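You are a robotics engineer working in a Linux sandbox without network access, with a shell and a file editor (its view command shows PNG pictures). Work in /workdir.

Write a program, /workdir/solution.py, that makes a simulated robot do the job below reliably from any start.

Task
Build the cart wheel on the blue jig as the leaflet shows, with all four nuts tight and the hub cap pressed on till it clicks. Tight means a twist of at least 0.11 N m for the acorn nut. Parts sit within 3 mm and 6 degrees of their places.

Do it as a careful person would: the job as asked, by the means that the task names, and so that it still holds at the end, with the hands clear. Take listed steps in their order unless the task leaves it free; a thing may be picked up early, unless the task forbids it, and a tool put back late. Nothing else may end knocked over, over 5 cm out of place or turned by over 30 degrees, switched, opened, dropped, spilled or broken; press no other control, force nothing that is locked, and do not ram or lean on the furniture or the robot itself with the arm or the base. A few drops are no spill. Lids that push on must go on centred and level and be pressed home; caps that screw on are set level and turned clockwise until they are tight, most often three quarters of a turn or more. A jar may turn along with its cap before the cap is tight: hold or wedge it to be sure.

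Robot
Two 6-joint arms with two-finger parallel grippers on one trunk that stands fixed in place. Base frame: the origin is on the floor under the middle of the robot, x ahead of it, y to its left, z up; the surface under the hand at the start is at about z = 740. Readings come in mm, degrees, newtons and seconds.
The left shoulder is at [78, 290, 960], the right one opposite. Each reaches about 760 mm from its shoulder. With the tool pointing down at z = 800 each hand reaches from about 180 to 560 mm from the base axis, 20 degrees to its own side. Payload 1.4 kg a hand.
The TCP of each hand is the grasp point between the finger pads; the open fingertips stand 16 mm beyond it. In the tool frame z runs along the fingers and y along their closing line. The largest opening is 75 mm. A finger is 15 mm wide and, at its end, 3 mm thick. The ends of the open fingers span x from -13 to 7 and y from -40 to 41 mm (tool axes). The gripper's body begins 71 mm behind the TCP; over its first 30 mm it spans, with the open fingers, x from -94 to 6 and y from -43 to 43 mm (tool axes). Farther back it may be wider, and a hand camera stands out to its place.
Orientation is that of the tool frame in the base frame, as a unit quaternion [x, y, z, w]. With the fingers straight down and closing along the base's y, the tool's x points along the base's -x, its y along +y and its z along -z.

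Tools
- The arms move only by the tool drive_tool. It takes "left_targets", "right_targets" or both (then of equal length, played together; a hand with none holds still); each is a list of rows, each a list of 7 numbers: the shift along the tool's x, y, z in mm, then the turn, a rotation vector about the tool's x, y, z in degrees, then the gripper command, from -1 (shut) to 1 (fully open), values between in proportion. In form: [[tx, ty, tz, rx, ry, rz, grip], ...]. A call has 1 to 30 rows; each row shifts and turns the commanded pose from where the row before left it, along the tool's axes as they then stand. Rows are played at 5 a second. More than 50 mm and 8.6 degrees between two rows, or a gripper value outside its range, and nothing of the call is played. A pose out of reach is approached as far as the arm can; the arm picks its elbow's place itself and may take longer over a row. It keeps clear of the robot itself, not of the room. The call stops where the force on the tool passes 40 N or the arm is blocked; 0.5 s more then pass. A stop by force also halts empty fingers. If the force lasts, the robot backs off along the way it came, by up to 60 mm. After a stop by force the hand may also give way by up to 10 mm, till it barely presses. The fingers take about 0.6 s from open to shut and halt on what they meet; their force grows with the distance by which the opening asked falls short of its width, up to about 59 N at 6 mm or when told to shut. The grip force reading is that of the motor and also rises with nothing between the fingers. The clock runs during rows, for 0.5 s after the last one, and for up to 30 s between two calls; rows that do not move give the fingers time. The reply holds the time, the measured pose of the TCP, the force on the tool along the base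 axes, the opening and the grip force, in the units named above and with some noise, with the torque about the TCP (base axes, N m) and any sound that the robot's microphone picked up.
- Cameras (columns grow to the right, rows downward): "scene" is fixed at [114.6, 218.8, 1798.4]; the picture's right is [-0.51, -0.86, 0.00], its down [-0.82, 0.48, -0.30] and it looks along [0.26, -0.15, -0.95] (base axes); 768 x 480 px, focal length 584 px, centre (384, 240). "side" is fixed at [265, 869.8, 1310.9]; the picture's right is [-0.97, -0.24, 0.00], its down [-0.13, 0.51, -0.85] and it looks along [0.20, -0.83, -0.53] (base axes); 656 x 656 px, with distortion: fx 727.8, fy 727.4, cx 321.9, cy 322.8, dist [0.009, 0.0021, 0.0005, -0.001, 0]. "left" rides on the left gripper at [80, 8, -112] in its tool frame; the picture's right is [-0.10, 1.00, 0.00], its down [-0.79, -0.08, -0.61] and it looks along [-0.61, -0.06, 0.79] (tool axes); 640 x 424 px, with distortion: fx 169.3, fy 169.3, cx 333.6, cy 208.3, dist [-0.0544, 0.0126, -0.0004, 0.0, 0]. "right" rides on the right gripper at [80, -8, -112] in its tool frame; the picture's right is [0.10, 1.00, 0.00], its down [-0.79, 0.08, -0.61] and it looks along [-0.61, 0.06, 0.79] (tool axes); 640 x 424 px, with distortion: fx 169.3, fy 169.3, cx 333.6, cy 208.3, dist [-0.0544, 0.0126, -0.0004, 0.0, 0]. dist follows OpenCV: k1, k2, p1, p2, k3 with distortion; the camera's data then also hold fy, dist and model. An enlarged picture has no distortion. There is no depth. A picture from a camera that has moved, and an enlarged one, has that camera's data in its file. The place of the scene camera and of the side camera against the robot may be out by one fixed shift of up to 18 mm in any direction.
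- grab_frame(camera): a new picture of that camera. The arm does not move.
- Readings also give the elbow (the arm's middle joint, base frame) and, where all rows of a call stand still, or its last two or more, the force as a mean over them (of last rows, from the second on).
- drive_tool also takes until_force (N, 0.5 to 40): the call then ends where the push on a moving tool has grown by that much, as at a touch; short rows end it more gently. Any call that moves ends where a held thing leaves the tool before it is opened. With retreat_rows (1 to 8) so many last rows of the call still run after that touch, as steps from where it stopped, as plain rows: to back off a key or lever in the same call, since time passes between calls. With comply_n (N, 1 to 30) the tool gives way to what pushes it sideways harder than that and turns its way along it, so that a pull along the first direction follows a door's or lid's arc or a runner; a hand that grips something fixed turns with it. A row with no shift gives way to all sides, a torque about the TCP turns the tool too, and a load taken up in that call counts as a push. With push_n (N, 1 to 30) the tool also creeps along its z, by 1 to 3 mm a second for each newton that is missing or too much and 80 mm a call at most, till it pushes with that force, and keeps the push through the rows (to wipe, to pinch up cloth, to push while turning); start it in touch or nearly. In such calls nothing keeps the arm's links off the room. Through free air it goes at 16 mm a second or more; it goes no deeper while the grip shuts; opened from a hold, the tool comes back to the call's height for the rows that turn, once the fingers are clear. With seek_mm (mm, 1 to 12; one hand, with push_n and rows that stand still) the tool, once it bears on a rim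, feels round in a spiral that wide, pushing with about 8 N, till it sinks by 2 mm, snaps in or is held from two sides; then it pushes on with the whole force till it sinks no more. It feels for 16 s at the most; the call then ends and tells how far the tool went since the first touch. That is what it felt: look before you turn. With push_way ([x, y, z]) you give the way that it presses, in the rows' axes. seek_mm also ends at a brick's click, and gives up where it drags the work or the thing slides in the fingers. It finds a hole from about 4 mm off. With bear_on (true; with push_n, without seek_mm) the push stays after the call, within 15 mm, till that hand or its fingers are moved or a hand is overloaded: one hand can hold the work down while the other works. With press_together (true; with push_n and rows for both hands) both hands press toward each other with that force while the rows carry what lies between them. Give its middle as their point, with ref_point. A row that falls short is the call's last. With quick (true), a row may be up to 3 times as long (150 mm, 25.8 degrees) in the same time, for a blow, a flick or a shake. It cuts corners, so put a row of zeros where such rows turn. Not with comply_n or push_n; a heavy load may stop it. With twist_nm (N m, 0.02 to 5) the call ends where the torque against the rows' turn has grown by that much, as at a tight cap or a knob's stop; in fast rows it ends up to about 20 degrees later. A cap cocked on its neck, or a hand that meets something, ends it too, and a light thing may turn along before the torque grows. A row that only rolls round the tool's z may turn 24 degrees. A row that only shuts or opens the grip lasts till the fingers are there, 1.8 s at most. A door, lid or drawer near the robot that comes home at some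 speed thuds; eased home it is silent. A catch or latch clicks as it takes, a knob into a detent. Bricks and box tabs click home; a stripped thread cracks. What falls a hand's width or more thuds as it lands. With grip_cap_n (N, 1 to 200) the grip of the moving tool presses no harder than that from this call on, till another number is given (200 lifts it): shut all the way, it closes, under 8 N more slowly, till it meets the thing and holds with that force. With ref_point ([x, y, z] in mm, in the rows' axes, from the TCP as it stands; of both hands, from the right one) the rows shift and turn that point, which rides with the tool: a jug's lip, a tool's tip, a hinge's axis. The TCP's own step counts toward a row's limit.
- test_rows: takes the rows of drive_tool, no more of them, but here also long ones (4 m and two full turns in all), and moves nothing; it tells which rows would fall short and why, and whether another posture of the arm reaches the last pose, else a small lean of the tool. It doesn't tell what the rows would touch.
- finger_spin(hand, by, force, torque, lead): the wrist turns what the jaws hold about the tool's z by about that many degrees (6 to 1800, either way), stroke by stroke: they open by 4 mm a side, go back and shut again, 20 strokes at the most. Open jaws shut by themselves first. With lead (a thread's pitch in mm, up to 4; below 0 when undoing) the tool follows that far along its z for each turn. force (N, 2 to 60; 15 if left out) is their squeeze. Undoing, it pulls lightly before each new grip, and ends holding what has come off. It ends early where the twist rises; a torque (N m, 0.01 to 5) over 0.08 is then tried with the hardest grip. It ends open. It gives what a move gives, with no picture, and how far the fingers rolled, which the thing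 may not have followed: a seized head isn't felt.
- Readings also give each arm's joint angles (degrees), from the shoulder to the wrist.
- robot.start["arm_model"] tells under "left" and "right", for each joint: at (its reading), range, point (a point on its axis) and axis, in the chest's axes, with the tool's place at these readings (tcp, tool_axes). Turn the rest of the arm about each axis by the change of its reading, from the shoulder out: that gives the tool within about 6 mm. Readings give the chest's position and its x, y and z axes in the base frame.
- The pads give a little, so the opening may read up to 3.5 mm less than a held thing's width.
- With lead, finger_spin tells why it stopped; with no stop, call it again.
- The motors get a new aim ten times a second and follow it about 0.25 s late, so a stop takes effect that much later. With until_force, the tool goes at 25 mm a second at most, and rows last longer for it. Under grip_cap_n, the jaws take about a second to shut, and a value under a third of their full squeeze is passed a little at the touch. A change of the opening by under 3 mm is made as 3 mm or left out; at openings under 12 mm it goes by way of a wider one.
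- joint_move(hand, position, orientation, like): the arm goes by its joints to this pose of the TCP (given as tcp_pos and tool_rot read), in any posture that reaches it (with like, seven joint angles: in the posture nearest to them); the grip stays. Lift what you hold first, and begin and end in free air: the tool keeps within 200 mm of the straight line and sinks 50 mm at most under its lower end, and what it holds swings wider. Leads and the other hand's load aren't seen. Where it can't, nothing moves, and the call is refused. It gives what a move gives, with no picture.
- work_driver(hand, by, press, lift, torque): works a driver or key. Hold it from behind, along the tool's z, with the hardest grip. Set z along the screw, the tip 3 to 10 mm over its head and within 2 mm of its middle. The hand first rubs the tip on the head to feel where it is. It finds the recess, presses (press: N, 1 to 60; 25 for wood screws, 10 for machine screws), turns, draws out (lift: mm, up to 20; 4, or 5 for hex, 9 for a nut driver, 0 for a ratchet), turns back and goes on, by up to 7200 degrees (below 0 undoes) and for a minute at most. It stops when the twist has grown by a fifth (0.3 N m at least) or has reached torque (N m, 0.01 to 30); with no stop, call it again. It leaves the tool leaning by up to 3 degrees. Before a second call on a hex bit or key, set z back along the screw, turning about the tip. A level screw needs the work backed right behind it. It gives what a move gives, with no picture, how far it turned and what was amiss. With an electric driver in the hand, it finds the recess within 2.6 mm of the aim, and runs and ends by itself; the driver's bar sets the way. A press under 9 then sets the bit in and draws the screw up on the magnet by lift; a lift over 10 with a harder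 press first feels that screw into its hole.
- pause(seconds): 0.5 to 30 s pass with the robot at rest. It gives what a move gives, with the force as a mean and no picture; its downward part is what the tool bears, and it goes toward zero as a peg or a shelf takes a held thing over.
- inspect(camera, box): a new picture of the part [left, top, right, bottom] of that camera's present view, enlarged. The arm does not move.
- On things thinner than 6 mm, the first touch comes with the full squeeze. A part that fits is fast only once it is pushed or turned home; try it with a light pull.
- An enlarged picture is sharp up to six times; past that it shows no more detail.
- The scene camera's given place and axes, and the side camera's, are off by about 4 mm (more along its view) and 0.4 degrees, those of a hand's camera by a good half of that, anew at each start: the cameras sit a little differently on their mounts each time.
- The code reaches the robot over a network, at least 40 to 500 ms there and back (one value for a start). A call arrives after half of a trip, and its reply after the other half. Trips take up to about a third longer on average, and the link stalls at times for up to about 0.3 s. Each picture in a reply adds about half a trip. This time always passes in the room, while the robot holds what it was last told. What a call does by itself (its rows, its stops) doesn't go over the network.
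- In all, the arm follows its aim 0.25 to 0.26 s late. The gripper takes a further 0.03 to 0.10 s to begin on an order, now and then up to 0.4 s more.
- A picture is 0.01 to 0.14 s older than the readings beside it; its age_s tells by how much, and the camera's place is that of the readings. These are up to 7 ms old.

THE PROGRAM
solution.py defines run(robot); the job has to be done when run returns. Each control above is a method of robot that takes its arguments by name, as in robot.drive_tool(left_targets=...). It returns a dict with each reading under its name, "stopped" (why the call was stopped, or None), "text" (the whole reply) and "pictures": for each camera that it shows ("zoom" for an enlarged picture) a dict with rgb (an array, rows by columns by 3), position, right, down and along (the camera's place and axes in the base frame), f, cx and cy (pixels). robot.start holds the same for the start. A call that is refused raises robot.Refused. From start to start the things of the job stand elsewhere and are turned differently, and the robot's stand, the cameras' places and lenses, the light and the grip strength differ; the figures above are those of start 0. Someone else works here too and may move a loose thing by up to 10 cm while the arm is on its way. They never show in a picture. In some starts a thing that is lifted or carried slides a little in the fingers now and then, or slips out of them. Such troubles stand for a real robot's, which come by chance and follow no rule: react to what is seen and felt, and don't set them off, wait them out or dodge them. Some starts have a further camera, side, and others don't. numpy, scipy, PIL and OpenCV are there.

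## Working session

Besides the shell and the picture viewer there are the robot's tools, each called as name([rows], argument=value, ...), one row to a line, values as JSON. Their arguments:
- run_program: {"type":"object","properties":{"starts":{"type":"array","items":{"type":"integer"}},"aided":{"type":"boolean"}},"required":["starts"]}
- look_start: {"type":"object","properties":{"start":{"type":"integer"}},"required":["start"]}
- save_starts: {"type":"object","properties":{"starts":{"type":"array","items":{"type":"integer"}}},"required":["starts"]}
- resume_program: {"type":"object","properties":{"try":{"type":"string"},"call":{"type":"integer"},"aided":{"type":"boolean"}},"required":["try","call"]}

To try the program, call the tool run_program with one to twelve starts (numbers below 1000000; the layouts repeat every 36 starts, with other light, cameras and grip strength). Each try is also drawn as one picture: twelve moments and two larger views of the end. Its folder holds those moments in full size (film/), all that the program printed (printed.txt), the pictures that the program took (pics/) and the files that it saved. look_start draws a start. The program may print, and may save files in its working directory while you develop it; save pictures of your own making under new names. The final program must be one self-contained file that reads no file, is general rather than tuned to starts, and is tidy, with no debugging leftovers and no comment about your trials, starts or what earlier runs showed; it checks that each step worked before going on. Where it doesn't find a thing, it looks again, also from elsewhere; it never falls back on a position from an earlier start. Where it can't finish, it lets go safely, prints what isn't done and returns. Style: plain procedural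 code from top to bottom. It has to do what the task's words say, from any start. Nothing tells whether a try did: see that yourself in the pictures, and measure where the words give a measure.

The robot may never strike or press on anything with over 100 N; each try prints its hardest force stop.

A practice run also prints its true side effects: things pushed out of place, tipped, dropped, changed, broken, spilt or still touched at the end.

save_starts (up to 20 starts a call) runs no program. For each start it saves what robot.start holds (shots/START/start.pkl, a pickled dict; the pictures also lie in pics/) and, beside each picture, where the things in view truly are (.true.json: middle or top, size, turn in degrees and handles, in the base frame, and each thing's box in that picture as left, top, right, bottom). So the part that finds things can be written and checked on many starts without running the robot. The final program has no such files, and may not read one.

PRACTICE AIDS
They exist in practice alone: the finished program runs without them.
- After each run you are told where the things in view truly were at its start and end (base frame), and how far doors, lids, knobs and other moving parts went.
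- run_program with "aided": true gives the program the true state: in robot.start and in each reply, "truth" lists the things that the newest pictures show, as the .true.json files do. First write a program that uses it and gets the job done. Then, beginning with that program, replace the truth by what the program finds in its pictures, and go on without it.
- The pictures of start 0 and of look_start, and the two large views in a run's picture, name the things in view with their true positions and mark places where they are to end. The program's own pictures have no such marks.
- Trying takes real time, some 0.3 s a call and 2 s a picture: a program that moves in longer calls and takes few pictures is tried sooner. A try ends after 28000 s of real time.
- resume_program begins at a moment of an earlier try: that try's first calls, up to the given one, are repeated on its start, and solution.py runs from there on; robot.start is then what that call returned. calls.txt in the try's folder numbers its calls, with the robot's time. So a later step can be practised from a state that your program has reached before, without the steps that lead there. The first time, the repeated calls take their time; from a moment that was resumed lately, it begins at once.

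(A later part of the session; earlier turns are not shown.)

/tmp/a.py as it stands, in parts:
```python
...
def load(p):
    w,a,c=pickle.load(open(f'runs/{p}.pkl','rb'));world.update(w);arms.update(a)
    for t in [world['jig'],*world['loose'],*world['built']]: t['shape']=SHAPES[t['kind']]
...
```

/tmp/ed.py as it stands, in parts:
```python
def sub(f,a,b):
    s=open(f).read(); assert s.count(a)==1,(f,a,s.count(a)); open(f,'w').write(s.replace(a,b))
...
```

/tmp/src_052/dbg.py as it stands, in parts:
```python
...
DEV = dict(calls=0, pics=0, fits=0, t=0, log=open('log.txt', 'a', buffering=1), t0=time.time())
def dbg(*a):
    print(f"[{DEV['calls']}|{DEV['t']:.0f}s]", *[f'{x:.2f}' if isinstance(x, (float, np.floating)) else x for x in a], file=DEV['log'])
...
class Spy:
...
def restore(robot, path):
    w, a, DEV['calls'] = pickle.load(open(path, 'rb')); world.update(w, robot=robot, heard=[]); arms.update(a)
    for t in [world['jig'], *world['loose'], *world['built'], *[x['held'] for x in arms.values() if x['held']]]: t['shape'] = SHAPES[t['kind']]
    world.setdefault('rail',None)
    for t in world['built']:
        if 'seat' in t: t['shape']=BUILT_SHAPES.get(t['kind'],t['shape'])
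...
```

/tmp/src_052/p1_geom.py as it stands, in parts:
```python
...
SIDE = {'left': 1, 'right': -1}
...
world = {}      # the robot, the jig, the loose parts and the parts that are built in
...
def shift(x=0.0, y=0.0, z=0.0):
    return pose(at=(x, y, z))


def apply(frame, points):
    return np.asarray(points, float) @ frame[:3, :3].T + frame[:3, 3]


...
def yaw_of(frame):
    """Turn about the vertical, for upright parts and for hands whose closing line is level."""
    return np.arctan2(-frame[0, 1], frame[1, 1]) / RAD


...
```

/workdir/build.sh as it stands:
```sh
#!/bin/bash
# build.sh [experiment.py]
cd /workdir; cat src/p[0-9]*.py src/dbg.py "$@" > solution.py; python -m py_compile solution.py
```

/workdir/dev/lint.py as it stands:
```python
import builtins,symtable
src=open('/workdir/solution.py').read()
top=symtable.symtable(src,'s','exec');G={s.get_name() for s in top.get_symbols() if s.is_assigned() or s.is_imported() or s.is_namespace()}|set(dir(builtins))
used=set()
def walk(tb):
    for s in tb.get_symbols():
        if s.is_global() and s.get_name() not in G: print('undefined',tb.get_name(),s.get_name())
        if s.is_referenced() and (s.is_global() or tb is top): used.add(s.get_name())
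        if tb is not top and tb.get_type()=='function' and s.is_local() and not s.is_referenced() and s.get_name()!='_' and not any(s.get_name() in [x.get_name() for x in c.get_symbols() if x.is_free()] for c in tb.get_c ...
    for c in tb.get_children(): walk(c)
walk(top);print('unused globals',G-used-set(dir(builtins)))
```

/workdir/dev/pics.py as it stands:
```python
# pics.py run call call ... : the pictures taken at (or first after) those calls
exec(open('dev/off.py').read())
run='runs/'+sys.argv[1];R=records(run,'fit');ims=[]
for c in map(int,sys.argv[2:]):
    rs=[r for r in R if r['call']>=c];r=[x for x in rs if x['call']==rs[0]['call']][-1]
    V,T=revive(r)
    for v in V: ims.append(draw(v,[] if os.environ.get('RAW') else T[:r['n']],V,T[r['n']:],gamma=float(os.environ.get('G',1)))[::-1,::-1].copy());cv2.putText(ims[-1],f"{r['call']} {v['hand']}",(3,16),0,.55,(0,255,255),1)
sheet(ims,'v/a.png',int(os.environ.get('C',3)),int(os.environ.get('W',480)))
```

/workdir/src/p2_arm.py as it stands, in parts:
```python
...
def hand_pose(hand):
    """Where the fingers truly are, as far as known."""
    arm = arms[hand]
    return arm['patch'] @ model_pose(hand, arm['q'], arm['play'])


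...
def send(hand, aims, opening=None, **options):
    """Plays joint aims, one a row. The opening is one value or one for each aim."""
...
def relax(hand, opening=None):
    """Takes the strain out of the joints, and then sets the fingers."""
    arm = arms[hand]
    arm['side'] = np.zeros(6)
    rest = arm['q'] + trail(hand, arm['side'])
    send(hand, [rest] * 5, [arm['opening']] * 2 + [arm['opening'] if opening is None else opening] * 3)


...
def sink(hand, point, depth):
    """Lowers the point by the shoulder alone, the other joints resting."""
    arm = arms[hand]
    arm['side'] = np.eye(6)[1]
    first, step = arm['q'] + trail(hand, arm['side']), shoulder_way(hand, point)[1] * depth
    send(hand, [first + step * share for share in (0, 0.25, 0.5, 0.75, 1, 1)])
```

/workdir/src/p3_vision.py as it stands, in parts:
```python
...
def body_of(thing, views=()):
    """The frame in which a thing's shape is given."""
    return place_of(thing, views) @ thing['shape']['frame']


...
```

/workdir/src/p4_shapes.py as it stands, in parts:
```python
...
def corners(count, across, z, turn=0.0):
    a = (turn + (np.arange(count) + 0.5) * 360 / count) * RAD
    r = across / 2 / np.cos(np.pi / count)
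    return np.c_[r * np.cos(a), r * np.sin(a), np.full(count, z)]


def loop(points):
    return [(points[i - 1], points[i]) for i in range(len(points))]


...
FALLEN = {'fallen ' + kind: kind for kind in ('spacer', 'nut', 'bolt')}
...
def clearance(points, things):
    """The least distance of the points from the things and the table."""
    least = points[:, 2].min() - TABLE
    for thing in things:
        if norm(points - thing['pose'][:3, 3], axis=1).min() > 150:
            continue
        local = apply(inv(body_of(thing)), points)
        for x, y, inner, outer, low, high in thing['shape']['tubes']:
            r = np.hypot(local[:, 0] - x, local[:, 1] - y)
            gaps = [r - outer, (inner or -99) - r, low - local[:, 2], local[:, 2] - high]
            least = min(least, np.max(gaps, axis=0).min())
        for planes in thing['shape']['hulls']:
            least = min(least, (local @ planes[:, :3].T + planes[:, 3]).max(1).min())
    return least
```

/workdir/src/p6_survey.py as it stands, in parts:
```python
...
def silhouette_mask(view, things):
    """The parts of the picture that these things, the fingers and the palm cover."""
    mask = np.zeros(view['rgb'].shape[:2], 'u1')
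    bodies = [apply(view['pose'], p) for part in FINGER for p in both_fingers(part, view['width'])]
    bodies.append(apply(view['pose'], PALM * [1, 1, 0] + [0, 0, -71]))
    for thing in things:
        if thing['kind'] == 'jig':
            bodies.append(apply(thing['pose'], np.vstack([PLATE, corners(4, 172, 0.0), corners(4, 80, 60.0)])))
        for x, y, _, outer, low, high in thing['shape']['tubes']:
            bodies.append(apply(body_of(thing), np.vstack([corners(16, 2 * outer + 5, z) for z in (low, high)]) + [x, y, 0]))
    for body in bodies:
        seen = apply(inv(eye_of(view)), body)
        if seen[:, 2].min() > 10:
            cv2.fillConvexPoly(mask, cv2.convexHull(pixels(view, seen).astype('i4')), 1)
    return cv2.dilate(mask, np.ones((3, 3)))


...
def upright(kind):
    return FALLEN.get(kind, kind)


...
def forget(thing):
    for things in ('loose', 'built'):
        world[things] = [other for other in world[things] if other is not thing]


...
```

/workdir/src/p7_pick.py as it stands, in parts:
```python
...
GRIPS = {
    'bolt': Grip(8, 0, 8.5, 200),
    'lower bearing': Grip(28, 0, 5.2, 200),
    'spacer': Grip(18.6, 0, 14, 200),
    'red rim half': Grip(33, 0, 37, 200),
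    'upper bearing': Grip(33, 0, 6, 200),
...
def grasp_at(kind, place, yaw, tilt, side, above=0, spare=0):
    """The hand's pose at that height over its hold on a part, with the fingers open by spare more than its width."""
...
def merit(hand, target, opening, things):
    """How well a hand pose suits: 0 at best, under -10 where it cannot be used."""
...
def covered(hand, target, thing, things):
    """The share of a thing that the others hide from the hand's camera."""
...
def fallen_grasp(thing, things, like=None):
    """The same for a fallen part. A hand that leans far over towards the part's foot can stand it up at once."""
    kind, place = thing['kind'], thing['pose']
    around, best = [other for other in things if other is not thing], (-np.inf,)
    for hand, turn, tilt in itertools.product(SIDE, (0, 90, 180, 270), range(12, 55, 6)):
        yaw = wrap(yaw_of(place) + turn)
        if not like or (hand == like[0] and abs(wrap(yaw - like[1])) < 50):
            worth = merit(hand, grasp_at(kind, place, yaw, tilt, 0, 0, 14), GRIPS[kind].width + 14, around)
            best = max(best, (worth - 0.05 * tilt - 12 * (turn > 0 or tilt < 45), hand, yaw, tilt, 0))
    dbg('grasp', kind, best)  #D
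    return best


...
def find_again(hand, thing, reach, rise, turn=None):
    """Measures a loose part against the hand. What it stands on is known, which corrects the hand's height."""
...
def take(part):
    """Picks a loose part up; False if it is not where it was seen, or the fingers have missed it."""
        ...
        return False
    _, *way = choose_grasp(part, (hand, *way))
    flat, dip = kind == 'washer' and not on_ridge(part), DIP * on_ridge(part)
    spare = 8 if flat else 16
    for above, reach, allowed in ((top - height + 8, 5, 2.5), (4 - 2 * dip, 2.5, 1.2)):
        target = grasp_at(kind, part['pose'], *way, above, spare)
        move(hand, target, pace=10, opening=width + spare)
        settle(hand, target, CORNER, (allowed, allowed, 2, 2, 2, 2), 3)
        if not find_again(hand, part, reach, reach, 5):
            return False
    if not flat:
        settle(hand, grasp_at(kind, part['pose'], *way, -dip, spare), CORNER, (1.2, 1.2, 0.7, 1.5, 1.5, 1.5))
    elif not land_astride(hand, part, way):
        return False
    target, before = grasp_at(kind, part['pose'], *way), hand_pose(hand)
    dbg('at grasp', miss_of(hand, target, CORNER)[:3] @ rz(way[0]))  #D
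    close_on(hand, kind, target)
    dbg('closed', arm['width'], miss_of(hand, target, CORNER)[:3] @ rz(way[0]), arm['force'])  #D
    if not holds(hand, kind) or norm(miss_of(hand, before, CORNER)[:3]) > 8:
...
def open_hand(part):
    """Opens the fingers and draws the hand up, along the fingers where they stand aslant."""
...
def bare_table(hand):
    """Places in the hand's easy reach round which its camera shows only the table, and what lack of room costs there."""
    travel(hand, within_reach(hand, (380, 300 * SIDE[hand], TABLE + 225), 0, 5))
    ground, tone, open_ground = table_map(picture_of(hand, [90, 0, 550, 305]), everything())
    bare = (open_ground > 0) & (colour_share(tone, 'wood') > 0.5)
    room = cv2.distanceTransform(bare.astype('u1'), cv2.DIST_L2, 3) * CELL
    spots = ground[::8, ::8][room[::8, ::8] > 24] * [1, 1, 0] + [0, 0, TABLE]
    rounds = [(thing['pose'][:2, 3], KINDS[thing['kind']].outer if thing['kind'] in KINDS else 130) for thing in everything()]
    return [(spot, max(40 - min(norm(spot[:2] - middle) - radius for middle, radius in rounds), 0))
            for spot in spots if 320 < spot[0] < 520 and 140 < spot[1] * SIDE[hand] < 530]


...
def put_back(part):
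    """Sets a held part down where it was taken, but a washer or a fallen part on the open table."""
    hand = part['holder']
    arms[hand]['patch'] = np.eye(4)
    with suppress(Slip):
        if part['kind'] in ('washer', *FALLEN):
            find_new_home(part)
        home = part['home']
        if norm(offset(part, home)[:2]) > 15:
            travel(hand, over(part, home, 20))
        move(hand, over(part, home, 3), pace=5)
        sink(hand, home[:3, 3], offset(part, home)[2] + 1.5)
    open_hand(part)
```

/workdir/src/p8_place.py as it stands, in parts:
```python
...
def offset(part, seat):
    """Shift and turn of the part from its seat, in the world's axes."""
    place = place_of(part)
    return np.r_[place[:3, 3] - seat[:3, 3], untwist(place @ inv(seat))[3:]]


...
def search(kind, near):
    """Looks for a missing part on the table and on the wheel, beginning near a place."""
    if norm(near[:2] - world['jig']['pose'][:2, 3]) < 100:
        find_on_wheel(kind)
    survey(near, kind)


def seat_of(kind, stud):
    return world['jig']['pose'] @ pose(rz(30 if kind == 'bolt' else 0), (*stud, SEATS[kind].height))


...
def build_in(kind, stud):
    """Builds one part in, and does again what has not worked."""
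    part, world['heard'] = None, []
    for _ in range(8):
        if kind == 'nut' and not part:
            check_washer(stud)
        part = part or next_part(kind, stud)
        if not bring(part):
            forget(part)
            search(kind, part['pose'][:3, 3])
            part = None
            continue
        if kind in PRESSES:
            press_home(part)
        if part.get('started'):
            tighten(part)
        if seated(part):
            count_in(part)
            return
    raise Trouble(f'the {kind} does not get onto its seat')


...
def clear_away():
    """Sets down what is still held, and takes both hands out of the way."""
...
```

```bash
cd /workdir && cat src/p3_vision.py; cat src/dbg.py
```

```text
# ---------------------------------------------------------------- seeing

def camera_frame(picture):
    u, _, v = np.linalg.svd(np.array([picture['right'], picture['down'], picture['along']]).T)
    return pose(u @ v, picture['position'])


def pixels(view, points):
    """Array positions of points given in the camera's frame."""
    return points[..., :2] / np.maximum(points[..., 2:], 1.0) * view['f'] + view['centre']


def look(hand, point, span):
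    """An enlarged picture, about span wide at the point; None if the point is out of sight."""
    arm = arms[hand]
    lens = arm['lens']
    seen = apply(inv(hand_pose(hand) @ arm['mount']), point)
    ray = seen[:2] / max(seen[2], 1.0)
    r2 = min(ray @ ray, 4.0)
    middle = ray * (1 + lens['k'][0] * r2 + lens['k'][1] * r2 ** 2) * lens['f'] + lens['centre']
    if not ((middle > 0) & (middle < lens['size'])).all():
        return None
    half = lens['size'] / 2 * np.clip(span * lens['f'] * norm(seen) / seen[2] ** 2 / lens['size'][0], 1 / 6, 0.99)
    middle = np.clip(middle, half, lens['size'] - half)
    return picture_of(hand, [int(v) for v in (*(middle - half), *(middle + half))])


def picture_of(hand, box):
    arm = arms[hand]
    picture = world['robot'].inspect(camera=hand, box=box)['pictures']['zoom']
    return {'hand': hand, 'pose': hand_pose(hand), 'mount': arm['mount'], 'width': arm['width'], 'slopes': {},
            'rgb': picture['rgb'], 'f': picture['f'], 'centre': np.array([picture['cx'], picture['cy']]) - 0.5}


def eye_of(view):
    return view['pose'] @ view['mount']


def in_picture(view, spots, border=3):
    return ((spots > border) & (spots < np.array(view['rgb'].shape[1::-1]) - 1 - border)).all(-1)


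def sample(image, spots):
    spots = spots.astype('f4')
    return cv2.remap(image, spots[..., 0], spots[..., 1], cv2.INTER_LINEAR)


def slopes(view, blur):
    if blur not in view['slopes']:
        image = cv2.GaussianBlur(np.sqrt(view['rgb'].astype('f4') + 8) * 16, (0, 0), blur)
        view['slopes'][blur] = (cv2.Sobel(image, -1, 1, 0, scale=blur / 8), cv2.Sobel(image, -1, 0, 1, scale=blur / 8))
    return view['slopes'][blur]


def contrast(view, blur, spots, normals):
    """Strength of the picture's edges at the spots, as far as they run square to the normals."""
    gx, gy = (sample(image, spots) for image in slopes(view, blur))
    nx, ny = normals[..., :1].astype('f4'), normals[..., 1:].astype('f4')
    return np.maximum(norm(gx * nx + gy * ny, axis=-1) - 0.7 * norm(gy * nx - gx * ny, axis=-1), 0)


def outline(shape, eye, spacing):
    """Points and tangents along a shape's edges, seen from the eye (all in the shape's frame)."""
    points, tangents = [], []
    for x, y, r, z in shape['rings']:
        n = int(np.clip(2 * np.pi * r / spacing, 10, 120))
        a = (np.arange(n) + 0.5) * 2 * np.pi / n
        points.append(np.c_[x + r * np.cos(a), y + r * np.sin(a), np.full(n, z)])
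        tangents.append(np.c_[-np.sin(a), np.cos(a), np.zeros(n)])
    for x, y, *profile in shape['profiles']:
        (r, z), (dr, dz) = np.transpose(profile[:-1]), np.diff(profile, axis=0).T
        n = int(np.clip(2 * np.pi * r.mean() / spacing, 10, 120))
        a = (np.arange(n)[:, None] + 0.5) * 2 * np.pi / n
        facing = ((eye[0] - x) * np.cos(a) + (eye[1] - y) * np.sin(a) - r) * dz - (eye[2] - z) * dr > 0
        turn, corner = np.nonzero(facing[:, 1:] != facing[:, :-1])
        a, r, z = a[turn, 0], r[corner + 1], z[corner + 1]
        points.append(np.c_[x + r * np.cos(a), y + r * np.sin(a), z])
        tangents.append(np.c_[-np.sin(a), np.cos(a), np.zeros(len(a))])
    lines = list(shape['lines'])
    for x, y, r, low, high in shape['sides']:
        towards = np.arctan2(eye[1] - y, eye[0] - x)
        aside = np.arccos(min(1, r / np.hypot(eye[0] - x, eye[1] - y)))
        for a in (towards - aside, towards + aside):
            lines.append([np.array([x + r * np.cos(a), y + r * np.sin(a), z]) for z in (low, high)])
    for x, y, z, r in shape['balls']:
        away = np.array([x, y, z]) - eye
        right = unit(np.cross(away, [0, 0, 1]))
        up = unit(np.cross(right, away))
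        a = np.linspace(0.2, np.pi - 0.2, int(np.clip(np.pi * r / spacing, 5, 30)))[:, None]
        points.append([x, y, z] + r * (np.cos(a) * right + np.sin(a) * up))
        tangents.append(np.cos(a) * up - np.sin(a) * right)
    for a, b in lines:
        n = int(np.clip(norm(b - a) / spacing, 2, 24))
        points.append(a + (np.arange(n)[:, None] + 1) / (n + 1) * (b - a))
        tangents.append(np.tile(unit(b - a), (n, 1)))
    return np.vstack(points), np.vstack(tangents)


def hidden(points, eye, shape, margin):
    """Which points the shape, grown by the margin, hides from the eye (all in the shape's frame)."""
    way = eye - points + 1e-7
    out = np.zeros(len(points), bool)
    if shape['tubes']:
        x, y, inner, outer, low, high = np.array(shape['tubes'], float).T
        ox, oy, dx, dy, dz = points[:, :1] - x, points[:, 1:2] - y, way[:, :1], way[:, 1:2], way[:, 2:]
        flat = dx ** 2 + dy ** 2
        middle = -(ox * dx + oy * dy) / flat
        nearest = ox ** 2 + oy ** 2 - middle ** 2 * flat
        half = np.sqrt(np.maximum((outer + margin) ** 2 - nearest, 0) / flat)
        a, b = (low - margin - points[:, 2:]) / dz, (high + margin - points[:, 2:]) / dz
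        enter = np.maximum(np.maximum(np.minimum(a, b), middle - half), 0)
        leave = np.minimum(np.minimum(np.maximum(a, b), middle + half), 1)
        farthest = nearest + flat * np.maximum((enter - middle) ** 2, (leave - middle) ** 2)
        out |= ((leave > enter) & ((inner == 0) | (farthest > (inner - margin) ** 2))).any(1)
    for planes in shape['hulls']:
        rate = way @ planes[:, :3].T
        cross = (margin - planes[:, 3] - points @ planes[:, :3].T) / rate
        out |= np.where(rate > 0, cross, 1).min(1) > np.where(rate < 0, cross, 0).max(1)
    return out


def place_of(thing, views=()):
    """A thing's pose. That of a held thing is kept against its hand."""
    if not thing['holder']:
        return thing['pose']
    own = [view['pose'] for view in views if view['hand'] == thing['holder']]
    return (own[0] if own else hand_pose(thing['holder'])) @ thing['pose']


def body_of(thing, views=()):
    """The frame in which a thing's shape is given."""
    return place_of(thing, views) @ thing['shape']['frame']


def visible_edges(view, thing, views, screens, spacing=7):
    """World points, pixel places and pixel normals of the edges of a thing that the view shows."""
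    eye, place = eye_of(view), body_of(thing, views)
    local_eye = apply(inv(place), eye[:3, 3])
    points, tangents = outline(thing['shape'], local_eye, spacing * norm(local_eye) / view['f'])
    shown = ~hidden(points, local_eye, thing['shape'], -0.2)
    points, tangents = apply(place, points[shown]), tangents[shown] @ place[:3, :3].T
    seen = apply(inv(eye), points)
    spots = pixels(view, seen)
    shown = in_picture(view, spots) & (seen[:, 2] > 20)
    for other in screens:
        if other is not thing and shown.any():
            back = inv(body_of(other, views))
            shown[shown] = ~hidden(apply(back, points[shown]), apply(back, eye[:3, 3]), other['shape'],
                                   other['shape']['margin'])
    along = unit(pixels(view, seen + 0.05 * tangents @ eye[:3, :3]) - spots)[shown]
    return points[shown], spots[shown], np.c_[-along[:, 1], along[:, 0]]


def nearest_edges(view, spots, normals, reach):
    """Distance along each normal to the likeliest edge, and how sure that edge is."""
    steps = np.arange(-2 * reach - 2, 2 * reach + 3) / 2
    blur = 1.0 if reach < 5 else 1.5 if reach < 10 else 2.5
    g = contrast(view, blur, spots[:, None] + steps[:, None] * normals[:, None], normals[:, None])
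    peak = (g[:, 1:-1] >= g[:, 2:]) & (g[:, 1:-1] > g[:, :-2])
    score = peak * np.minimum(g[:, 1:-1], 10) * np.exp(-0.85 * (steps[1:-1] / reach) ** 2)
    rows, best = np.arange(len(g)), score.argmax(1) + 1
    before, top, after = g[rows, best - 1], g[rows, best], g[rows, best + 1]
    distance = steps[best] + 0.25 * np.clip((before - after) / (before - 2 * top + after - 1e-9), -1, 1)
    return distance, np.clip(top / 2.2 - 0.6, 0, 1) * peak.any(1)


def pose_rows(frame, points, pull):
    """Change of the pixel distances for a small twist of the frame that carries the points."""
    pull = pull @ frame[:3, :3]
    return np.hstack([pull, np.cross(apply(inv(frame), points), pull) * RAD])


def fit(views, things, free, screens=(), reaches=(10, 6, 3, 2, 2)):
    """Lays the things' edges on those of the views.

    free lists (view or thing, six spreads): these poses are corrected in place. Each thing and each view is told
    as 'match' which share of its edges was found, and as 'count' how many were in sight.
    """
    before = [item['pose'].copy() for item, _ in free]
    spreads = block_diag(*(np.diag(spread) if np.ndim(spread) == 1 else spread for _, spread in free))
    firm = inv(spreads @ spreads.T + 1e-6 * np.eye(len(spreads)))
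    screens = [*things, *screens, *(fingers_of(view) for view in views)]
    for reach in reaches:
        found = []
        for view, thing in itertools.product(views, things):
            others = [s for s in screens if not (s['kind'] == thing['kind'] == 'fingers')]
            points, spots, normals = visible_edges(view, thing, views, others)
            if not len(points):
                continue
            eye = eye_of(view)
            seen = apply(inv(eye), points)
            pull = np.c_[normals, -(normals * seen[:, :2]).sum(1) / seen[:, 2]] * view['f'] / seen[:, 2:]
            pull = pull @ eye[:3, :3].T
            rows = np.zeros((len(points), len(firm)))
            for k, (item, _) in enumerate(free):
                if item is thing:
                    rows[:, 6 * k:6 * k + 6] = pose_rows(place_of(thing, views), points, pull)
                elif 'hand' in item:
                    sign = int(item['hand'] == thing['holder']) - int(item is view)
                    rows[:, 6 * k:6 * k + 6] = sign * pose_rows(item['pose'], points, pull)
            found.append((rows, *nearest_edges(view, spots, normals, reach), np.tile([id(view), id(thing)], (len(points), 1))))
        if not found:
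            break
        rows, distance, sure, owners = (np.concatenate(column) for column in zip(*found))
        back = -np.concatenate([untwist(inv(start) @ item['pose']) for start, (item, _) in zip(before, free)])
        step, scale = np.zeros(len(firm)), max(reach / 3, 0.8)
        for _ in range(6):
            weight = 0.3 * sure / (1 + ((distance - rows @ step) / scale) ** 2) ** 2 / scale ** 2
            step = np.linalg.solve(rows.T @ (rows * weight[:, None]) + firm, rows.T @ (weight * distance) + firm @ back)
        for k, (item, _) in enumerate(free):
            item['pose'] = item['pose'] @ twist(step[6 * k:6 * k + 6])
    for item in (*views, *things):
        good = (sure * (abs(distance - rows @ step) < 1.3))[(owners == id(item)).any(1)] if found else []
        item['count'], item['match'] = len(good), float(np.sum(good) / max(len(good), 8))


def sweep(views, things, shifts, screens=(), blur=2.0):
    """How well the things' edges show in the views for each of the shifts (world axes)."""
    total, count = np.zeros(len(shifts)), 0
    screens = [*things, *screens, *(fingers_of(view) for view in views if things[0]['kind'] != 'fingers')]
    for view in views:
        edges = [visible_edges(view, thing, views, screens) for thing in things]
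        points, _, normals = (np.vstack(column) for column in zip(*edges))
        keep = np.linspace(0, len(points) - 1, min(len(points), 90)).astype(int)
        count += len(keep)
        back = inv(eye_of(view))
        for first in range(0, len(shifts) if len(keep) else 0, 2000):
            spots = pixels(view, apply(back, points[keep]) + shifts[first:first + 2000, None] @ back[:3, :3].T)
            total[first:first + 2000] += np.minimum(contrast(view, blur, spots, normals[keep]) / 6, 1).sum(1)
    return total / max(count, 12)


def grid(*axes):
    """Shifts on a grid; each axis is (direction, reach, step)."""
    ranges = [np.arange(-int(reach / step), int(reach / step) + 1) * step for _, reach, step in axes]
    return np.stack(np.meshgrid(*ranges), -1).reshape(-1, len(axes)) @ np.array([way for way, _, _ in axes], float)


def level_grid(reach, step):
    return grid(((1, 0, 0), reach, step), ((0, 1, 0), reach, step))


def across_grid(view, point, reach, step):
    """Shifts square to the ray from the view's eye to the point."""
    ray = unit(point - eye_of(view)[:3, 3])
    right = unit(np.cross(ray, eye_of(view)[:3, 1]))
    return grid((right, reach, step), (np.cross(ray, right), reach, step))


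def best_shift(views, things, shifts, screens=(), blur=2.0):
    scores = sweep(views, things, shifts, screens, blur) - 0.04 * norm(shifts, axis=1) / norm(shifts, axis=1).max()
    return shift(*shifts[scores.argmax()]), scores.max()


def on_plane(view, spots, height):
    """Where the rays through the spots meet the level plane at that height."""
    eye = eye_of(view)
    spots = np.atleast_2d(spots)
    rays = np.c_[(spots - view['centre']) / view['f'], np.ones(len(spots))] @ eye[:3, :3].T
    return eye[:3, 3] + rays * (height - eye[2, 3]) / np.minimum(rays[:, 2:], -0.05)


# ---------------------------------------------------------------- DEV
import pickle, time, os, copy
np.set_printoptions(precision=2, suppress=True, linewidth=200)
DEV = dict(calls=0, pics=0, fits=0, t=0, log=open('log.txt', 'a', buffering=1), t0=time.time())
def dbg(*a):
    print(f"[{DEV['calls']}|{DEV['t']:.0f}s]", *[f'{x:.2f}' if isinstance(x, (float, np.floating)) else x for x in a], file=DEV['log'])
class Abort(Exception): pass
class Spy:
    def __init__(s, r): s.r = r; s.start = r.start; s.Refused = r.Refused
    def __getattr__(s, name):
        def call(**kw):
            if DEV['t'] > DEV.get('limit', 1e9): DEV['limit'] = 1e9; raise Abort()
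            out = getattr(s.r, name)(**kw); DEV['calls'] += 1; DEV['t'] = out.get('time', DEV['t'])
            if name in ('inspect', 'grab_frame'): DEV['pics'] += 1
            else:
                DEV['reply'] = out
                for l in out['text'].split('\n'):
                    if not l.startswith(('stops so far', 'time', 'left_', 'right_', 'chest', 'left joints', 'right joints')): dbg('   >>', l[:300])
            if 'truth' in out: DEV['truth'] = out['truth']
            return out
        return call
_picture_of, _fit = picture_of, fit
def picture_of(hand, box):
    v = _picture_of(hand, box); v['n'] = DEV['pics']; v['call'] = DEV['calls']; return v
def lite(x):
    if isinstance(x, dict) and 'rgb' in x: return {k: copy.deepcopy(v) for k, v in x.items() if k not in ('rgb', 'slopes', 'fingers')}
    return {k: copy.deepcopy(v) for k, v in x.items() if k != 'shape'}
def keep(tag, views, things=(), **more):
    with open('views.pkl', 'ab') as f:
        pickle.dump(dict(tag=tag, views=[lite(v) for v in views if v], things=[lite(t) for t in things], mounts={h: arms[h]['mount'] for h in arms}, **more), f)
def fit(views, things, free, screens=(), **kw):
    allt = [*things, *screens]; items = [*views, *allt]
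    pre = [lite(x) for x in items]
    _fit(views, things, free, screens, **kw)
    DEV['fits'] += 1
    keep('fit', views, allt, n=len(things), pre=pre, free=[([x is i for x in items].index(True), s) for i, s in free], kw=kw, call=DEV['calls'], id=DEV['fits'])
def checkpoint(name):
    w = {k: v for k, v in world.items() if k != 'robot'}
    pickle.dump((w, arms, DEV['calls']), open(f'state_{name}.pkl', 'wb')); dbg('CHECKPOINT', name, f"real {time.time()-DEV['t0']:.0f} cpu {time.process_time():.0f}")
def restore(robot, path):
    w, a, DEV['calls'] = pickle.load(open(path, 'rb')); world.update(w, robot=robot, heard=[]); arms.update(a)
    for t in [world['jig'], *world['loose'], *world['built'], *[x['held'] for x in arms.values() if x['held']]]: t['shape'] = SHAPES[t['kind']]
    world.setdefault('rail',None)
    for t in world['built']:
        if 'seat' in t: t['shape']=BUILT_SHAPES.get(t['kind'],t['shape'])
_send=send
def send(hand,aims,opening=None,**o):
    a=arms[hand]; q0,aim0,lead=a['q'].copy(),a['aim'].copy(),a['lead'].copy()
    try: _send(hand,aims,opening,**o)
    finally:
        import inspect as _i
        with open('sends.pkl','ab') as f: pickle.dump(dict(call=DEV['calls'],hand=hand,by=[x.function for x in _i.stack(0)[1:4]],q0=q0,aim0=aim0,aims=np.array(aims),q=a['q'].copy(),aim=a['aim'].copy(),side=a['side'].copy(),lead=lead,burden=burden(hand),force=a['force'].copy(),held=a['held'] and a['held']['kind']),f)
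```

```bash
cd /workdir && C=3 W=500 python dev/pics.py 053_start77 112 115 117 124 126 144 && cp v/a.png v/b.png && C=3 W=500 python dev/pics.py 053_start80 164 166 168 184 187 192
```

```text
(no output)
```

View /workdir/v/b.png

```text
The path /workdir/v/b.png does not exist. Please provide a valid path.
```

View /workdir/v/a.png

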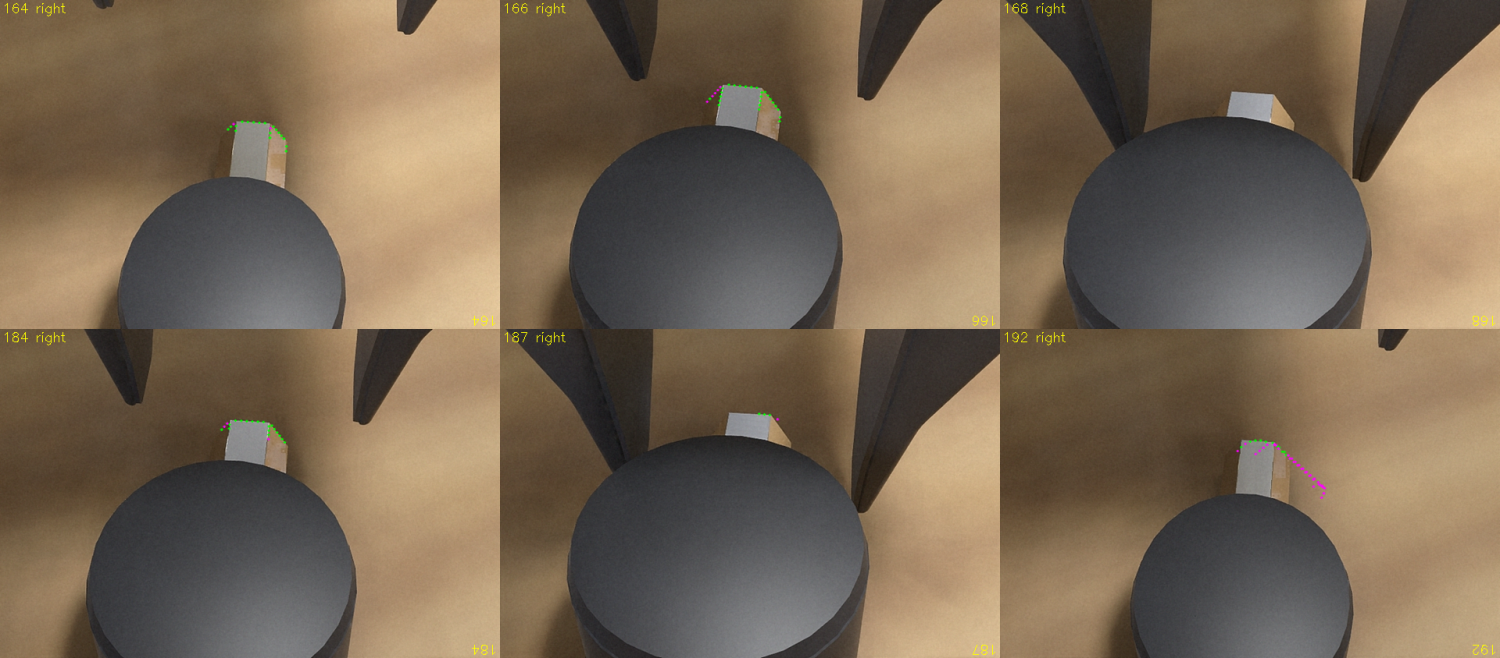

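View /workdir/v/b.png

```text
The path /workdir/v/b.png does not exist. Please provide a valid path.
```

```bash
cd /workdir && ls -la v | tail; C=3 W=500 python dev/pics.py 053_start77 112 115 117 124 126 144; echo rc $?; ls -la v/a.png
```

```text
total 5120
drwxr-xr-x  2 agent agent    4096 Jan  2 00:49 .
drwxr-xr-x 10 agent agent    4096 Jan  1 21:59 ..
-rw-r--r--  1 agent agent 1245724 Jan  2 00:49 a.png
-rw-r--r--  1 agent agent  588627 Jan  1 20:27 c.png
-rw-r--r--  1 agent agent 2200709 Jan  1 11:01 cap.png
-rw-r--r--  1 agent agent 1182509 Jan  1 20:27 d.png
-rw-r--r--  1 agent agent    2253 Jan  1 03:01 o1
-rw-r--r--  1 agent agent    2253 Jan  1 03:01 o2
rc 0
-rw-r--r-- 1 agent agent 937811 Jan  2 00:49 v/a.png
```

View /workdir/v/a.png

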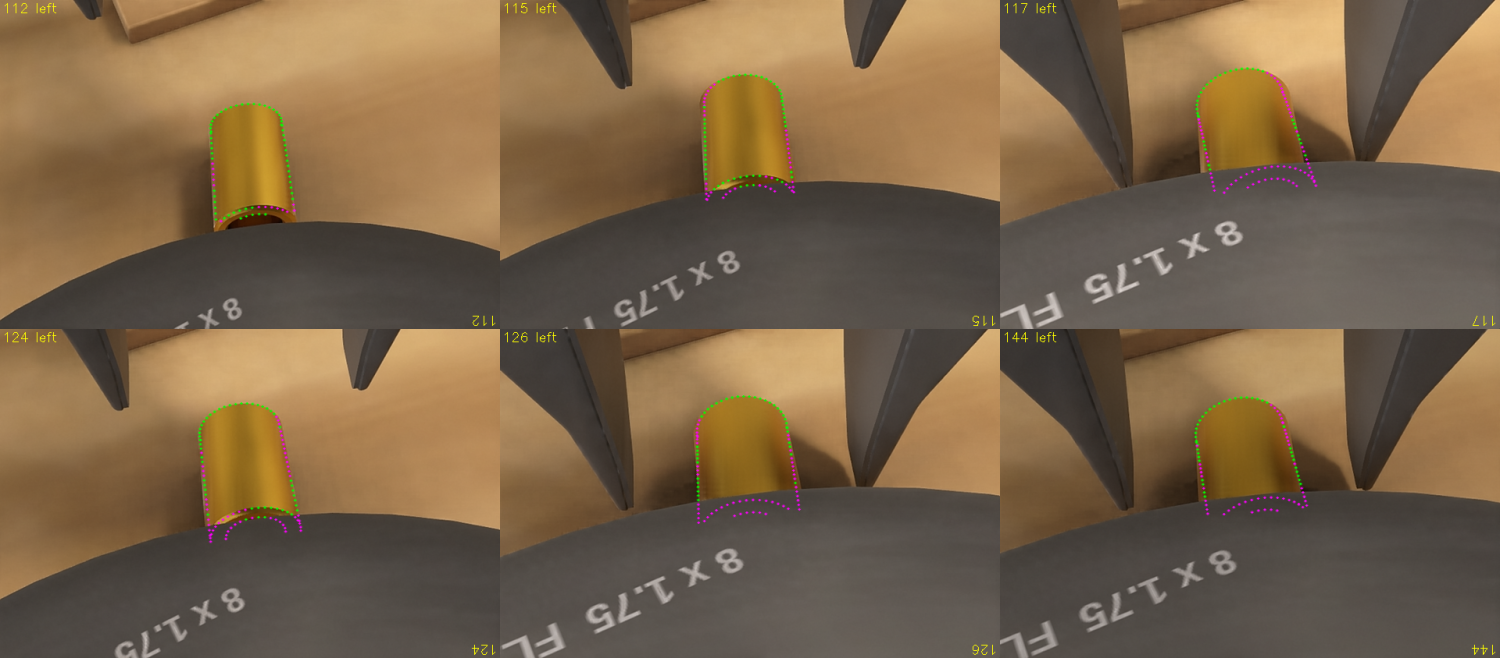

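```bash
cd /workdir && W=200 ./lg 053_start72 | sed -n '/RESULT bolt 2/,/RESULT bolt 4/p' | grep -v identify | head -40; W=200 ./lg 053_start75 | sed -n '/RESULT nut 0/,/RESULT nut 5/p' | grep -v identify | head -70; W=200 ./lg 053_start85 | sed -n '/RESULT nut 0/,/RESULT nut 1/p';  W=200 ./lg 053_start85 | sed -n '/RESULT bolt 1/,/RESULT bolt 2/p' | grep -v identify
```

```text
[273|490s] RESULT bolt 2 fallen [(array([320., -523., 740.]), -41)]
[273|490s] grasp fallen bolt ((-5.682245283166395), 'right', (-41.28293116245064), 48, 0)
[275|498s] find_again fallen bolt 0.91 84 [0.08 0.6 0.75 -0.27 -0.61 -0.84]
[275|498s] grasp fallen bolt ((-5.664817611709585), 'right', (-42.11966271698489), 48, 0)
[277|510s] find_again fallen bolt 0.77 85 [1.61 -0.22 -0.43 -0.35 -0.31 0.01]
[279|512s] find_again fallen bolt 0.78 97 [-0.52 0.63 -0.58 -0.16 -0.37 -0.26]
[280|513s] at grasp [-1.43 -0.12 -0.07]
[281|516s] closed 5.90 [-1.44 -0.11 -0.08] [-1. 0.3 2.9]
[283|517s] in hand 5.90 0.95 22 [-0.31 0.02 0.17 -0. -0.75 -1.13] [-1.7 -0.3 -3.4]
[285|522s] ASIDE [327.87 -526.78 740.75 2.6 -5.62 49.7] 20 -3.76 [-17.36 56.67 93.32 50.57 129.79 -56.5]
[302|561s] RESULT bolt 3 fallen [(array([327., -505., 740.]), -100)]
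[302|561s] grasp fallen bolt ((-6.415626361614299), 'right', (-100.17168359185207), 48, 0)
[304|572s] find_again fallen bolt 0.89 86 [-1.23 0.5 1.23 -0.12 -0.73 -0.08]
[304|572s] grasp fallen bolt ((-6.635007764699984), 'right', (-100.2567078250329), 48, 0)
[306|582s] find_again fallen bolt 0.83 95 [-0.19 -0.01 -0.56 -0.1 -0.43 0.03]
[309|586s] find_again fallen bolt 0.63 97 [0.69 -0.86 -0.08 -0.2 -0.08 3.16]
[311|588s] at grasp [1.41 -0.26 0.01]
[312|590s] closed 5.90 [1.4 -0.27 -0.05] [-0.7 -1.1 0.1]
[314|592s] in hand 5.90 0.76 21 [-3.24 0.2 0.33 -0.06 -0.9 -1.92] [-0.1 0.4 -3.1]
[316|599s] ASIDE [327.09 -528.46 740.75 2.59 -5.62 49.41] 20 -3.78 [-17.45 56.19 94.62 48.42 130.88 -55.04]
[317|603s] >> heard: thud, thud
[317|603s] >> stopped in row 12 (right hand): the held thing left the tool; the commanded pose is now the measured one
[324|610s] RESULT bolt 4 fallen [(array([283., -519., 740.]), -169)]
[128|167s] RESULT nut 0 fallen [(array([505., -285., 740.]), -170)]
[128|167s] grasp fallen nut ((-14.886366905284087), 'right', (10.41244361761045), 12, 0)
[130|173s] find_again fallen nut 0.71 122 [1.27 -4.65 -6.17 0.36 -0.03 0.98]
[130|173s] grasp fallen nut ((-14.179185853932886), 'right', (11.390336080338187), 12, 0)
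[132|185s] find_again fallen nut 0.76 138 [0.31 -1.41 0.34 0.44 0.11 0.02]
[134|186s] find_again fallen nut 0.73 146 [0.31 -0.64 0.01 0.45 0.24 0.03]
[135|188s] at grasp [0.48 0.61 0.33]
[136|190s] closed 15.00 [0.13 0.46 0.46] [-5.2 -0.3 3.6]
[138|191s] in hand 15.00 0.76 153 [0.44 -0.06 0.35 0.15 -0.26 0.15] [-0.2 -1.9 -2.8]
[140|195s] ASIDE [406.27 -408.62 747.1 -80.63 -61.17 -80.63] 20 -34.50 [-14.91 36.43 108. 33.01 77.91 -87.71]
[148|213s] RESULT nut 1 fallen [(array([494., -249., 740.]), 84)]
[148|213s] grasp fallen nut ((-18.13128140610508), 'right', (-5.954859131292892), 12, 0)
[150|217s] find_again fallen nut 0.84 96 [9.18 -9.99 -5.32 -0.06 -0.13 -0.71]
[150|217s] grasp fallen nut ((-15.057219816305915), 'right', (-6.668464673336757), 12, 0)
[152|229s] find_again fallen nut 0.80 122 [0.42 0.75 -0.38 0.02 0.04 0.51]
[157|234s] find_again fallen nut 0.89 132 [0. 1.09 -0.25 0.15 0.42 -0.19]
[163|240s] at grasp [-0.53 -0.61 0.06]
[164|242s] closed 22.00 [2.04 -0.25 0.02] [-1.5 -0.2 0.3]
[166|243s] in hand 22.00 0.74 101 [0.07 -1.54 0.69 0.14 0.04 0.76] [0.8 -0.3 -2.6]
[168|247s] ASIDE [370.16 -499.77 747.1 -25.69 -87.31 -25.69] 20 -23.61 [-33.86 35.43 109.92 32.68 101.76 91.03]
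[178|270s] RESULT nut 2 fallen [(array([360., -493., 740.]), -34)]
[178|270s] grasp fallen nut ((-4.911713700066777), 'right', (-34.45120365331172), 48, 0)
[180|276s] find_again fallen nut 0.70 114 [5.21 1.42 3.09 -0.88 -0.48 -0.38]
[180|276s] grasp fallen nut ((-4.82589067279025), 'right', (-34.8389686100422), 48, 0)
[184|290s] find_again fallen nut 0.73 124 [0.75 2.05 1.44 -0.92 -0.65 0.28]
[187|293s] find_again failed 0.43
[190|297s] RESULT nut 3 fallen [(array([362., -494., 740.]), -34)]
[190|297s] grasp fallen nut ((-4.870805923104326), 'right', (-34.34855195560095), 48, 0)
[192|303s] find_again fallen nut 0.69 115 [1.85 1.09 3.33 -0.55 -0.27 -0.66]
[192|303s] grasp fallen nut ((-4.875431791467103), 'right', (-35.01177126113964), 48, 0)
[194|314s] find_again fallen nut 0.72 124 [2.77 0.67 1.83 -0.89 -0.61 0.4]
[198|318s] find_again fallen nut 0.73 138 [-1.99 0.63 -2.95 -1.02 -0.53 -0.05]
[204|324s] at grasp [-1.44 0.14 -1.13]
[205|326s] closed 15.00 [-1.44 0.11 -1.15] [-0.8 0.1 -0.3]
[207|327s] in hand 15.00 0.76 101 [-1.06 0.05 1.21 -0.18 -3.66 0.17] [-0.6 0.8 -3.2]
[209|332s] ASIDE [390.84 -446.51 740.75 3.46 -5.32 66.05] 20 -4.10 [-1.42 55.91 91.28 48.23 127.77 -59.78]
[217|350s] RESULT nut 4 fallen [(array([410., -404., 740.]), -106)]
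[217|350s] grasp fallen nut ((-13.977983623514737), 'right', (-16.483117050982088), 12, 0)
[219|354s] find_again fallen nut 0.85 132 [-3.14 5.08 -1.92 0.23 -0.42 1.6]
[219|354s] grasp fallen nut ((-13.97370226046851), 'right', (-14.886178615967083), 12, 0)
[223|367s] find_again fallen nut 0.82 154 [-0.68 -2.32 -1.53 0.01 -0.16 -1.02]
[226|370s] find_again fallen nut 0.86 176 [-0.19 0.99 1.89 0.27 -0.83 0.59]
[226|370s] at grasp [0.34 0.32 -0.65]
[227|372s] closed 22.00 [0.68 0.92 -0.2] [-2.4 1.2 2.4]
[229|374s] in hand 22.00 0.79 106 [-0.04 0.69 0. 0.39 -0.12 0.36] [-1.1 -0.3 -2.5]
[231|377s] ASIDE [400.58 -451.99 747.1 -18.86 -88.56 -18.86] 20 -22.56 [-22.79 36.16 108.07 33.28 78.71 -87.71]
[239|394s] RESULT nut 5 fallen [(array([421., -443., 740.]), -126)]
[185|251s] RESULT nut 0 fallen [(array([465., -284., 740.]), 146)]
[185|251s] grasp fallen nut ((-14.544684843521978), 'right', (-34.296671943620595), 12, 0)
[187|258s] find_again fallen nut 0.74 68 [2.8 1.08 -4.58 0.14 0.11 -0.44]
[187|258s] grasp fallen nut ((-16.54471190376408), 'right', (-34.740834203032136), 12, 0)
[189|269s] find_again fallen nut 0.79 80 [-0.67 -0.55 0.8 0.33 0.08 0.23]
[191|270s] find_again failed 0.00
[194|274s] identify [368.06 -48.07 752.] [('lower bearing', 0.15, 75), ('upper bearing', 0.13, 101), ('nut', 0.22, 44), ('bolt', 0.76, 43), ('fallen nut', 0.33, 33)]
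[195|274s] identify [453.52 -348.18 752.] [('lower bearing', 0.15, 89), ('upper bearing', 0.18, 110), ('nut', 0.65, 44), ('bolt', 0.44, 44), ('fallen nut', 0.37, 49)]
[195|274s] RESULT nut 1 upright []
[243|367s] RESULT bolt 1 fallen [(array([358., 152., 740.]), -28)]
[243|367s] grasp fallen bolt ((-5.89481173812356), 'left', (-28.22610353837061), 48, 0)
[245|372s] find_again fallen bolt 0.91 84 [2.55 -0.48 -0.86 -0.1 -0.55 2.07]
[245|372s] grasp fallen bolt ((-5.79832536100885), 'left', (-26.15840805904844), 48, 0)
[248|384s] find_again fallen bolt 0.87 96 [0.45 0.2 0.99 -0.05 -0.57 -0.03]
[253|389s] find_again fallen bolt 0.67 99 [0.02 -0.1 -0.73 -0.03 -0.06 -3.51]
[255|391s] at grasp [0.41 -0.34 -0.43]
[256|392s] closed 6.00 [0.22 -0.36 -0.52] [-0.6 0. -0.3]
[258|394s] in hand 6.00 0.85 22 [-1.81 -0.15 0.01 0.01 -0.1 3.39] [0.5 0.9 -3.9]
[260|399s] ASIDE [329.86 485.82 740.75 6.52 -3.43 124.42] 20 -3.73 [-61.02 54.52 99.96 49.51 50.68 55.4]
[270|422s] RESULT bolt 2 upright []
```

```bash
cd /workdir && cat /tmp/ed.py && cat > /tmp/e1.py <<'EOF'
exec(open('/tmp/ed.py').read())
sub('src/p7_pick.py', """            worth = merit(hand, grasp_at(kind, place, yaw, tilt, 0, 0, 14), GRIPS[kind].width + 14, around)
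""", """            grasp = grasp_at(kind, place, yaw, tilt, 0, 0, 14)
            worth = merit(hand, grasp, GRIPS[kind].width + 14, around) - 8 * covered(hand, grasp, thing, around)
""")
sub('src/p7_pick.py', """        if not find_again(hand, part, reach, reach, 5):
            return False
""", """        if not find_again(hand, part, reach, reach, 5) and kind not in FALLEN:
            return False
""")
sub('src/p7_pick.py', "if 320 < spot[0] < 520 and 140 < spot[1] * SIDE[hand] < 530]", "if 335 < spot[0] < 520 and 140 < spot[1] * SIDE[hand] < 505]")
sub('src/p7_pick.py', """        sink(hand, home[:3, 3], offset(part, home)[2] + 1.5)
    open_hand(part)
""", """        touch_down(hand, home[:3, 3], offset(part, home)[2])
    open_hand(part)
""")
sub('src/p2_arm.py', """    send(hand, [first + step * share for share in (0, 0.25, 0.5, 0.75, 1, 1)])
""", """    send(hand, [first + step * share for share in (0, 0.25, 0.5, 0.75, 1, 1)])


def touch_down(hand, point, gap):
    \"\"\"Lowers the point until the hand stops following, and leaves it resting there.\"\"\"
    for depth in (max(gap, 0) + 4, 5, 5):
        before = hand_pose(hand)[2, 3]
        sink(hand, point, depth)
        dbg('   touch', depth, before - hand_pose(hand)[2, 3])  #D
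        if before - hand_pose(hand)[2, 3] < depth - 2.5:
            break
    relax(hand)
""")
sub('src/p6_survey.py', """        for x, y, _, outer, low, high in thing['shape']['tubes']:
            bodies.append(apply(body_of(thing), np.vstack([corners(16, 2 * outer + 5, z) for z in (low, high)]) + [x, y, 0]))
""", """        for x, y, inner, outer, low, high in thing['shape']['tubes']:
            rims = [corners(16, 2 * r, z) + [x, y, 0] for r in (max(inner - 2.5, 0), outer + 2.5) for z in (low, high)]
            bodies += [np.vstack(pair) for pair in loop(apply(body_of(thing), np.stack(rims, 1)))]
""")
sub('src/p8_place.py', """    part, world['heard'] = None, []
    for _ in range(8):""", """    part, world['heard'] = None, []
    for _ in range(10):""")
EOF
python /tmp/e1.py; python dev/lint.py | grep -E "undefined|unused globals"; grep -n "CHECKPOINT" runs/053_start85/log.txt
```

```text
def sub(f,a,b):
    s=open(f).read(); assert s.count(a)==1,(f,a,s.count(a)); open(f,'w').write(s.replace(a,b))
def between(f,a,b,new):
    s=open(f).read(); i=s.index(a); j=s.index(b,i) if b else len(s); open(f,'w').write(s[:i]+new+s[j:])
unused globals {'os', 'run'}
72:[115|157s] CHECKPOINT s real 229 cpu 38
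84:[165|226s] CHECKPOINT 0 real 298 cpu 41
105:[195|274s] CHECKPOINT 1 real 372 cpu 58
144:[270|422s] CHECKPOINT 2 real 551 cpu 94
```

```bash
cd /workdir && grep -n "touch_down\|covered(hand, grasp, thing, around)\|rims = \|range(10)\|335 < spot" src/*.py; python dev/lint.py | grep -E "undefined|unused globals"; ls runs | tail -8; python -c "
import pickle
w,a,c=pickle.load(open('runs/053_start85/state_0.pkl','rb'));print(c,[(t['kind'],t['pose'][:3,3].round()) for t in w['loose']])"
```

```text
src/p2_arm.py:294:def touch_down(hand, point, gap):
src/p6_survey.py:64:            rims = [corners(16, 2 * r, z) + [x, y, 0] for r in (max(inner - 2.5, 0), outer + 2.5) for z in (low, high)]
src/p7_pick.py:105:        here -= [8 * covered(hand, grasp, thing, around) if worth > -45 else 0 for grasp, worth in zip(grasps, here)]
src/p7_pick.py:123:            worth = merit(hand, grasp, GRIPS[kind].width + 14, around) - 8 * covered(hand, grasp, thing, around)
src/p7_pick.py:304:            for spot in spots if 335 < spot[0] < 520 and 140 < spot[1] * SIDE[hand] < 505]
src/p7_pick.py:346:        touch_down(hand, home[:3, 3], offset(part, home)[2])
src/p8_place.py:527:    for _ in range(10):
unused globals {'os', 'run'}
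052_start53
052_start55
053_start72
053_start75
053_start77
053_start80
053_start85
053_start90
165 [('tyre', array([454., 271., 740.])), ('lower bearing', array([375., 445., 740.])), ('upper bearing', array([451., 458., 740.])), ('washer', array([622., 195., 757.])), ('bolt', array([335.,  91., 740.])), ('bolt', array([370., 125., 740.])), ('bolt', array([395.,  22., 740.])), ('bolt', array([368., -28., 740.])), ('washer', array([632., 151., 757.])), ('red rim half', array([ 405., -222.,  740.])), ('white rim half', array([ 587., -154.,  740.])), ('cap', array([ 571., -293.,  740.])), ('seal', array([ 340., -329.,  740.])), ('nut', array([ 364., -398.,  740.])), ('nut', array([ 561., -431.,  740.])), ('nut', array([ 416., -365.,  740.])), ('nut', array([ 460., -317.,  740.])), ('washer', array([636., 111., 757.])), ('washer', array([641.,  70., 757.]))]
```

```bash
cd /workdir && grep -n "CHECKPOINT 15\|CHECKPOINT 14" runs/052_start52/log.txt; grep -n "CHECKPOINT 5\|TROUBLE\|SLIP" runs/052_start41/log.txt; cat > /tmp/e.py <<'EOF'
def run(robot):
    restore(Spy(robot),'/workdir/runs/053_start85/state_0.pkl')
    part={'pose':shift(511,202,840)}; kind='spacer'
    DEV['limit']=900
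    try:
        for k in range(6):
            forget(part); search(kind,part['pose'][:3,3])
            fallen=[t for t in world['loose'] if upright(t['kind'])==kind]
            dbg('RESULT',kind,k,[(t['kind'],t['pose'][:3,3].round(),round(yaw_of(t['pose']))) for t in fallen])
            if not fallen: break
            part=fallen[0]; part['seat']=seat_of(kind,(0,0))
            try:
                if take(part):
                    put_back(part)
                    if part['kind']==kind: break
            except Slip: dbg('SLIP'); open_hand(part)
    except (Trouble,Abort) as e: dbg('TROUBLE',e)
    DEV['limit']=1e9
    clear_away()
EOF
./build.sh /tmp/e.py
```

```text
459:[751|996s] CHECKPOINT 14 real 1246 cpu 85
527:[907|1286s] CHECKPOINT 15 real 2049 cpu 95
214:[331|433s] CHECKPOINT 5 real 512 cpu 50
225:[348|457s] SLIP [617.44 376.26 851.94]
307:[621|822s] TROUBLE no spacer was found
```

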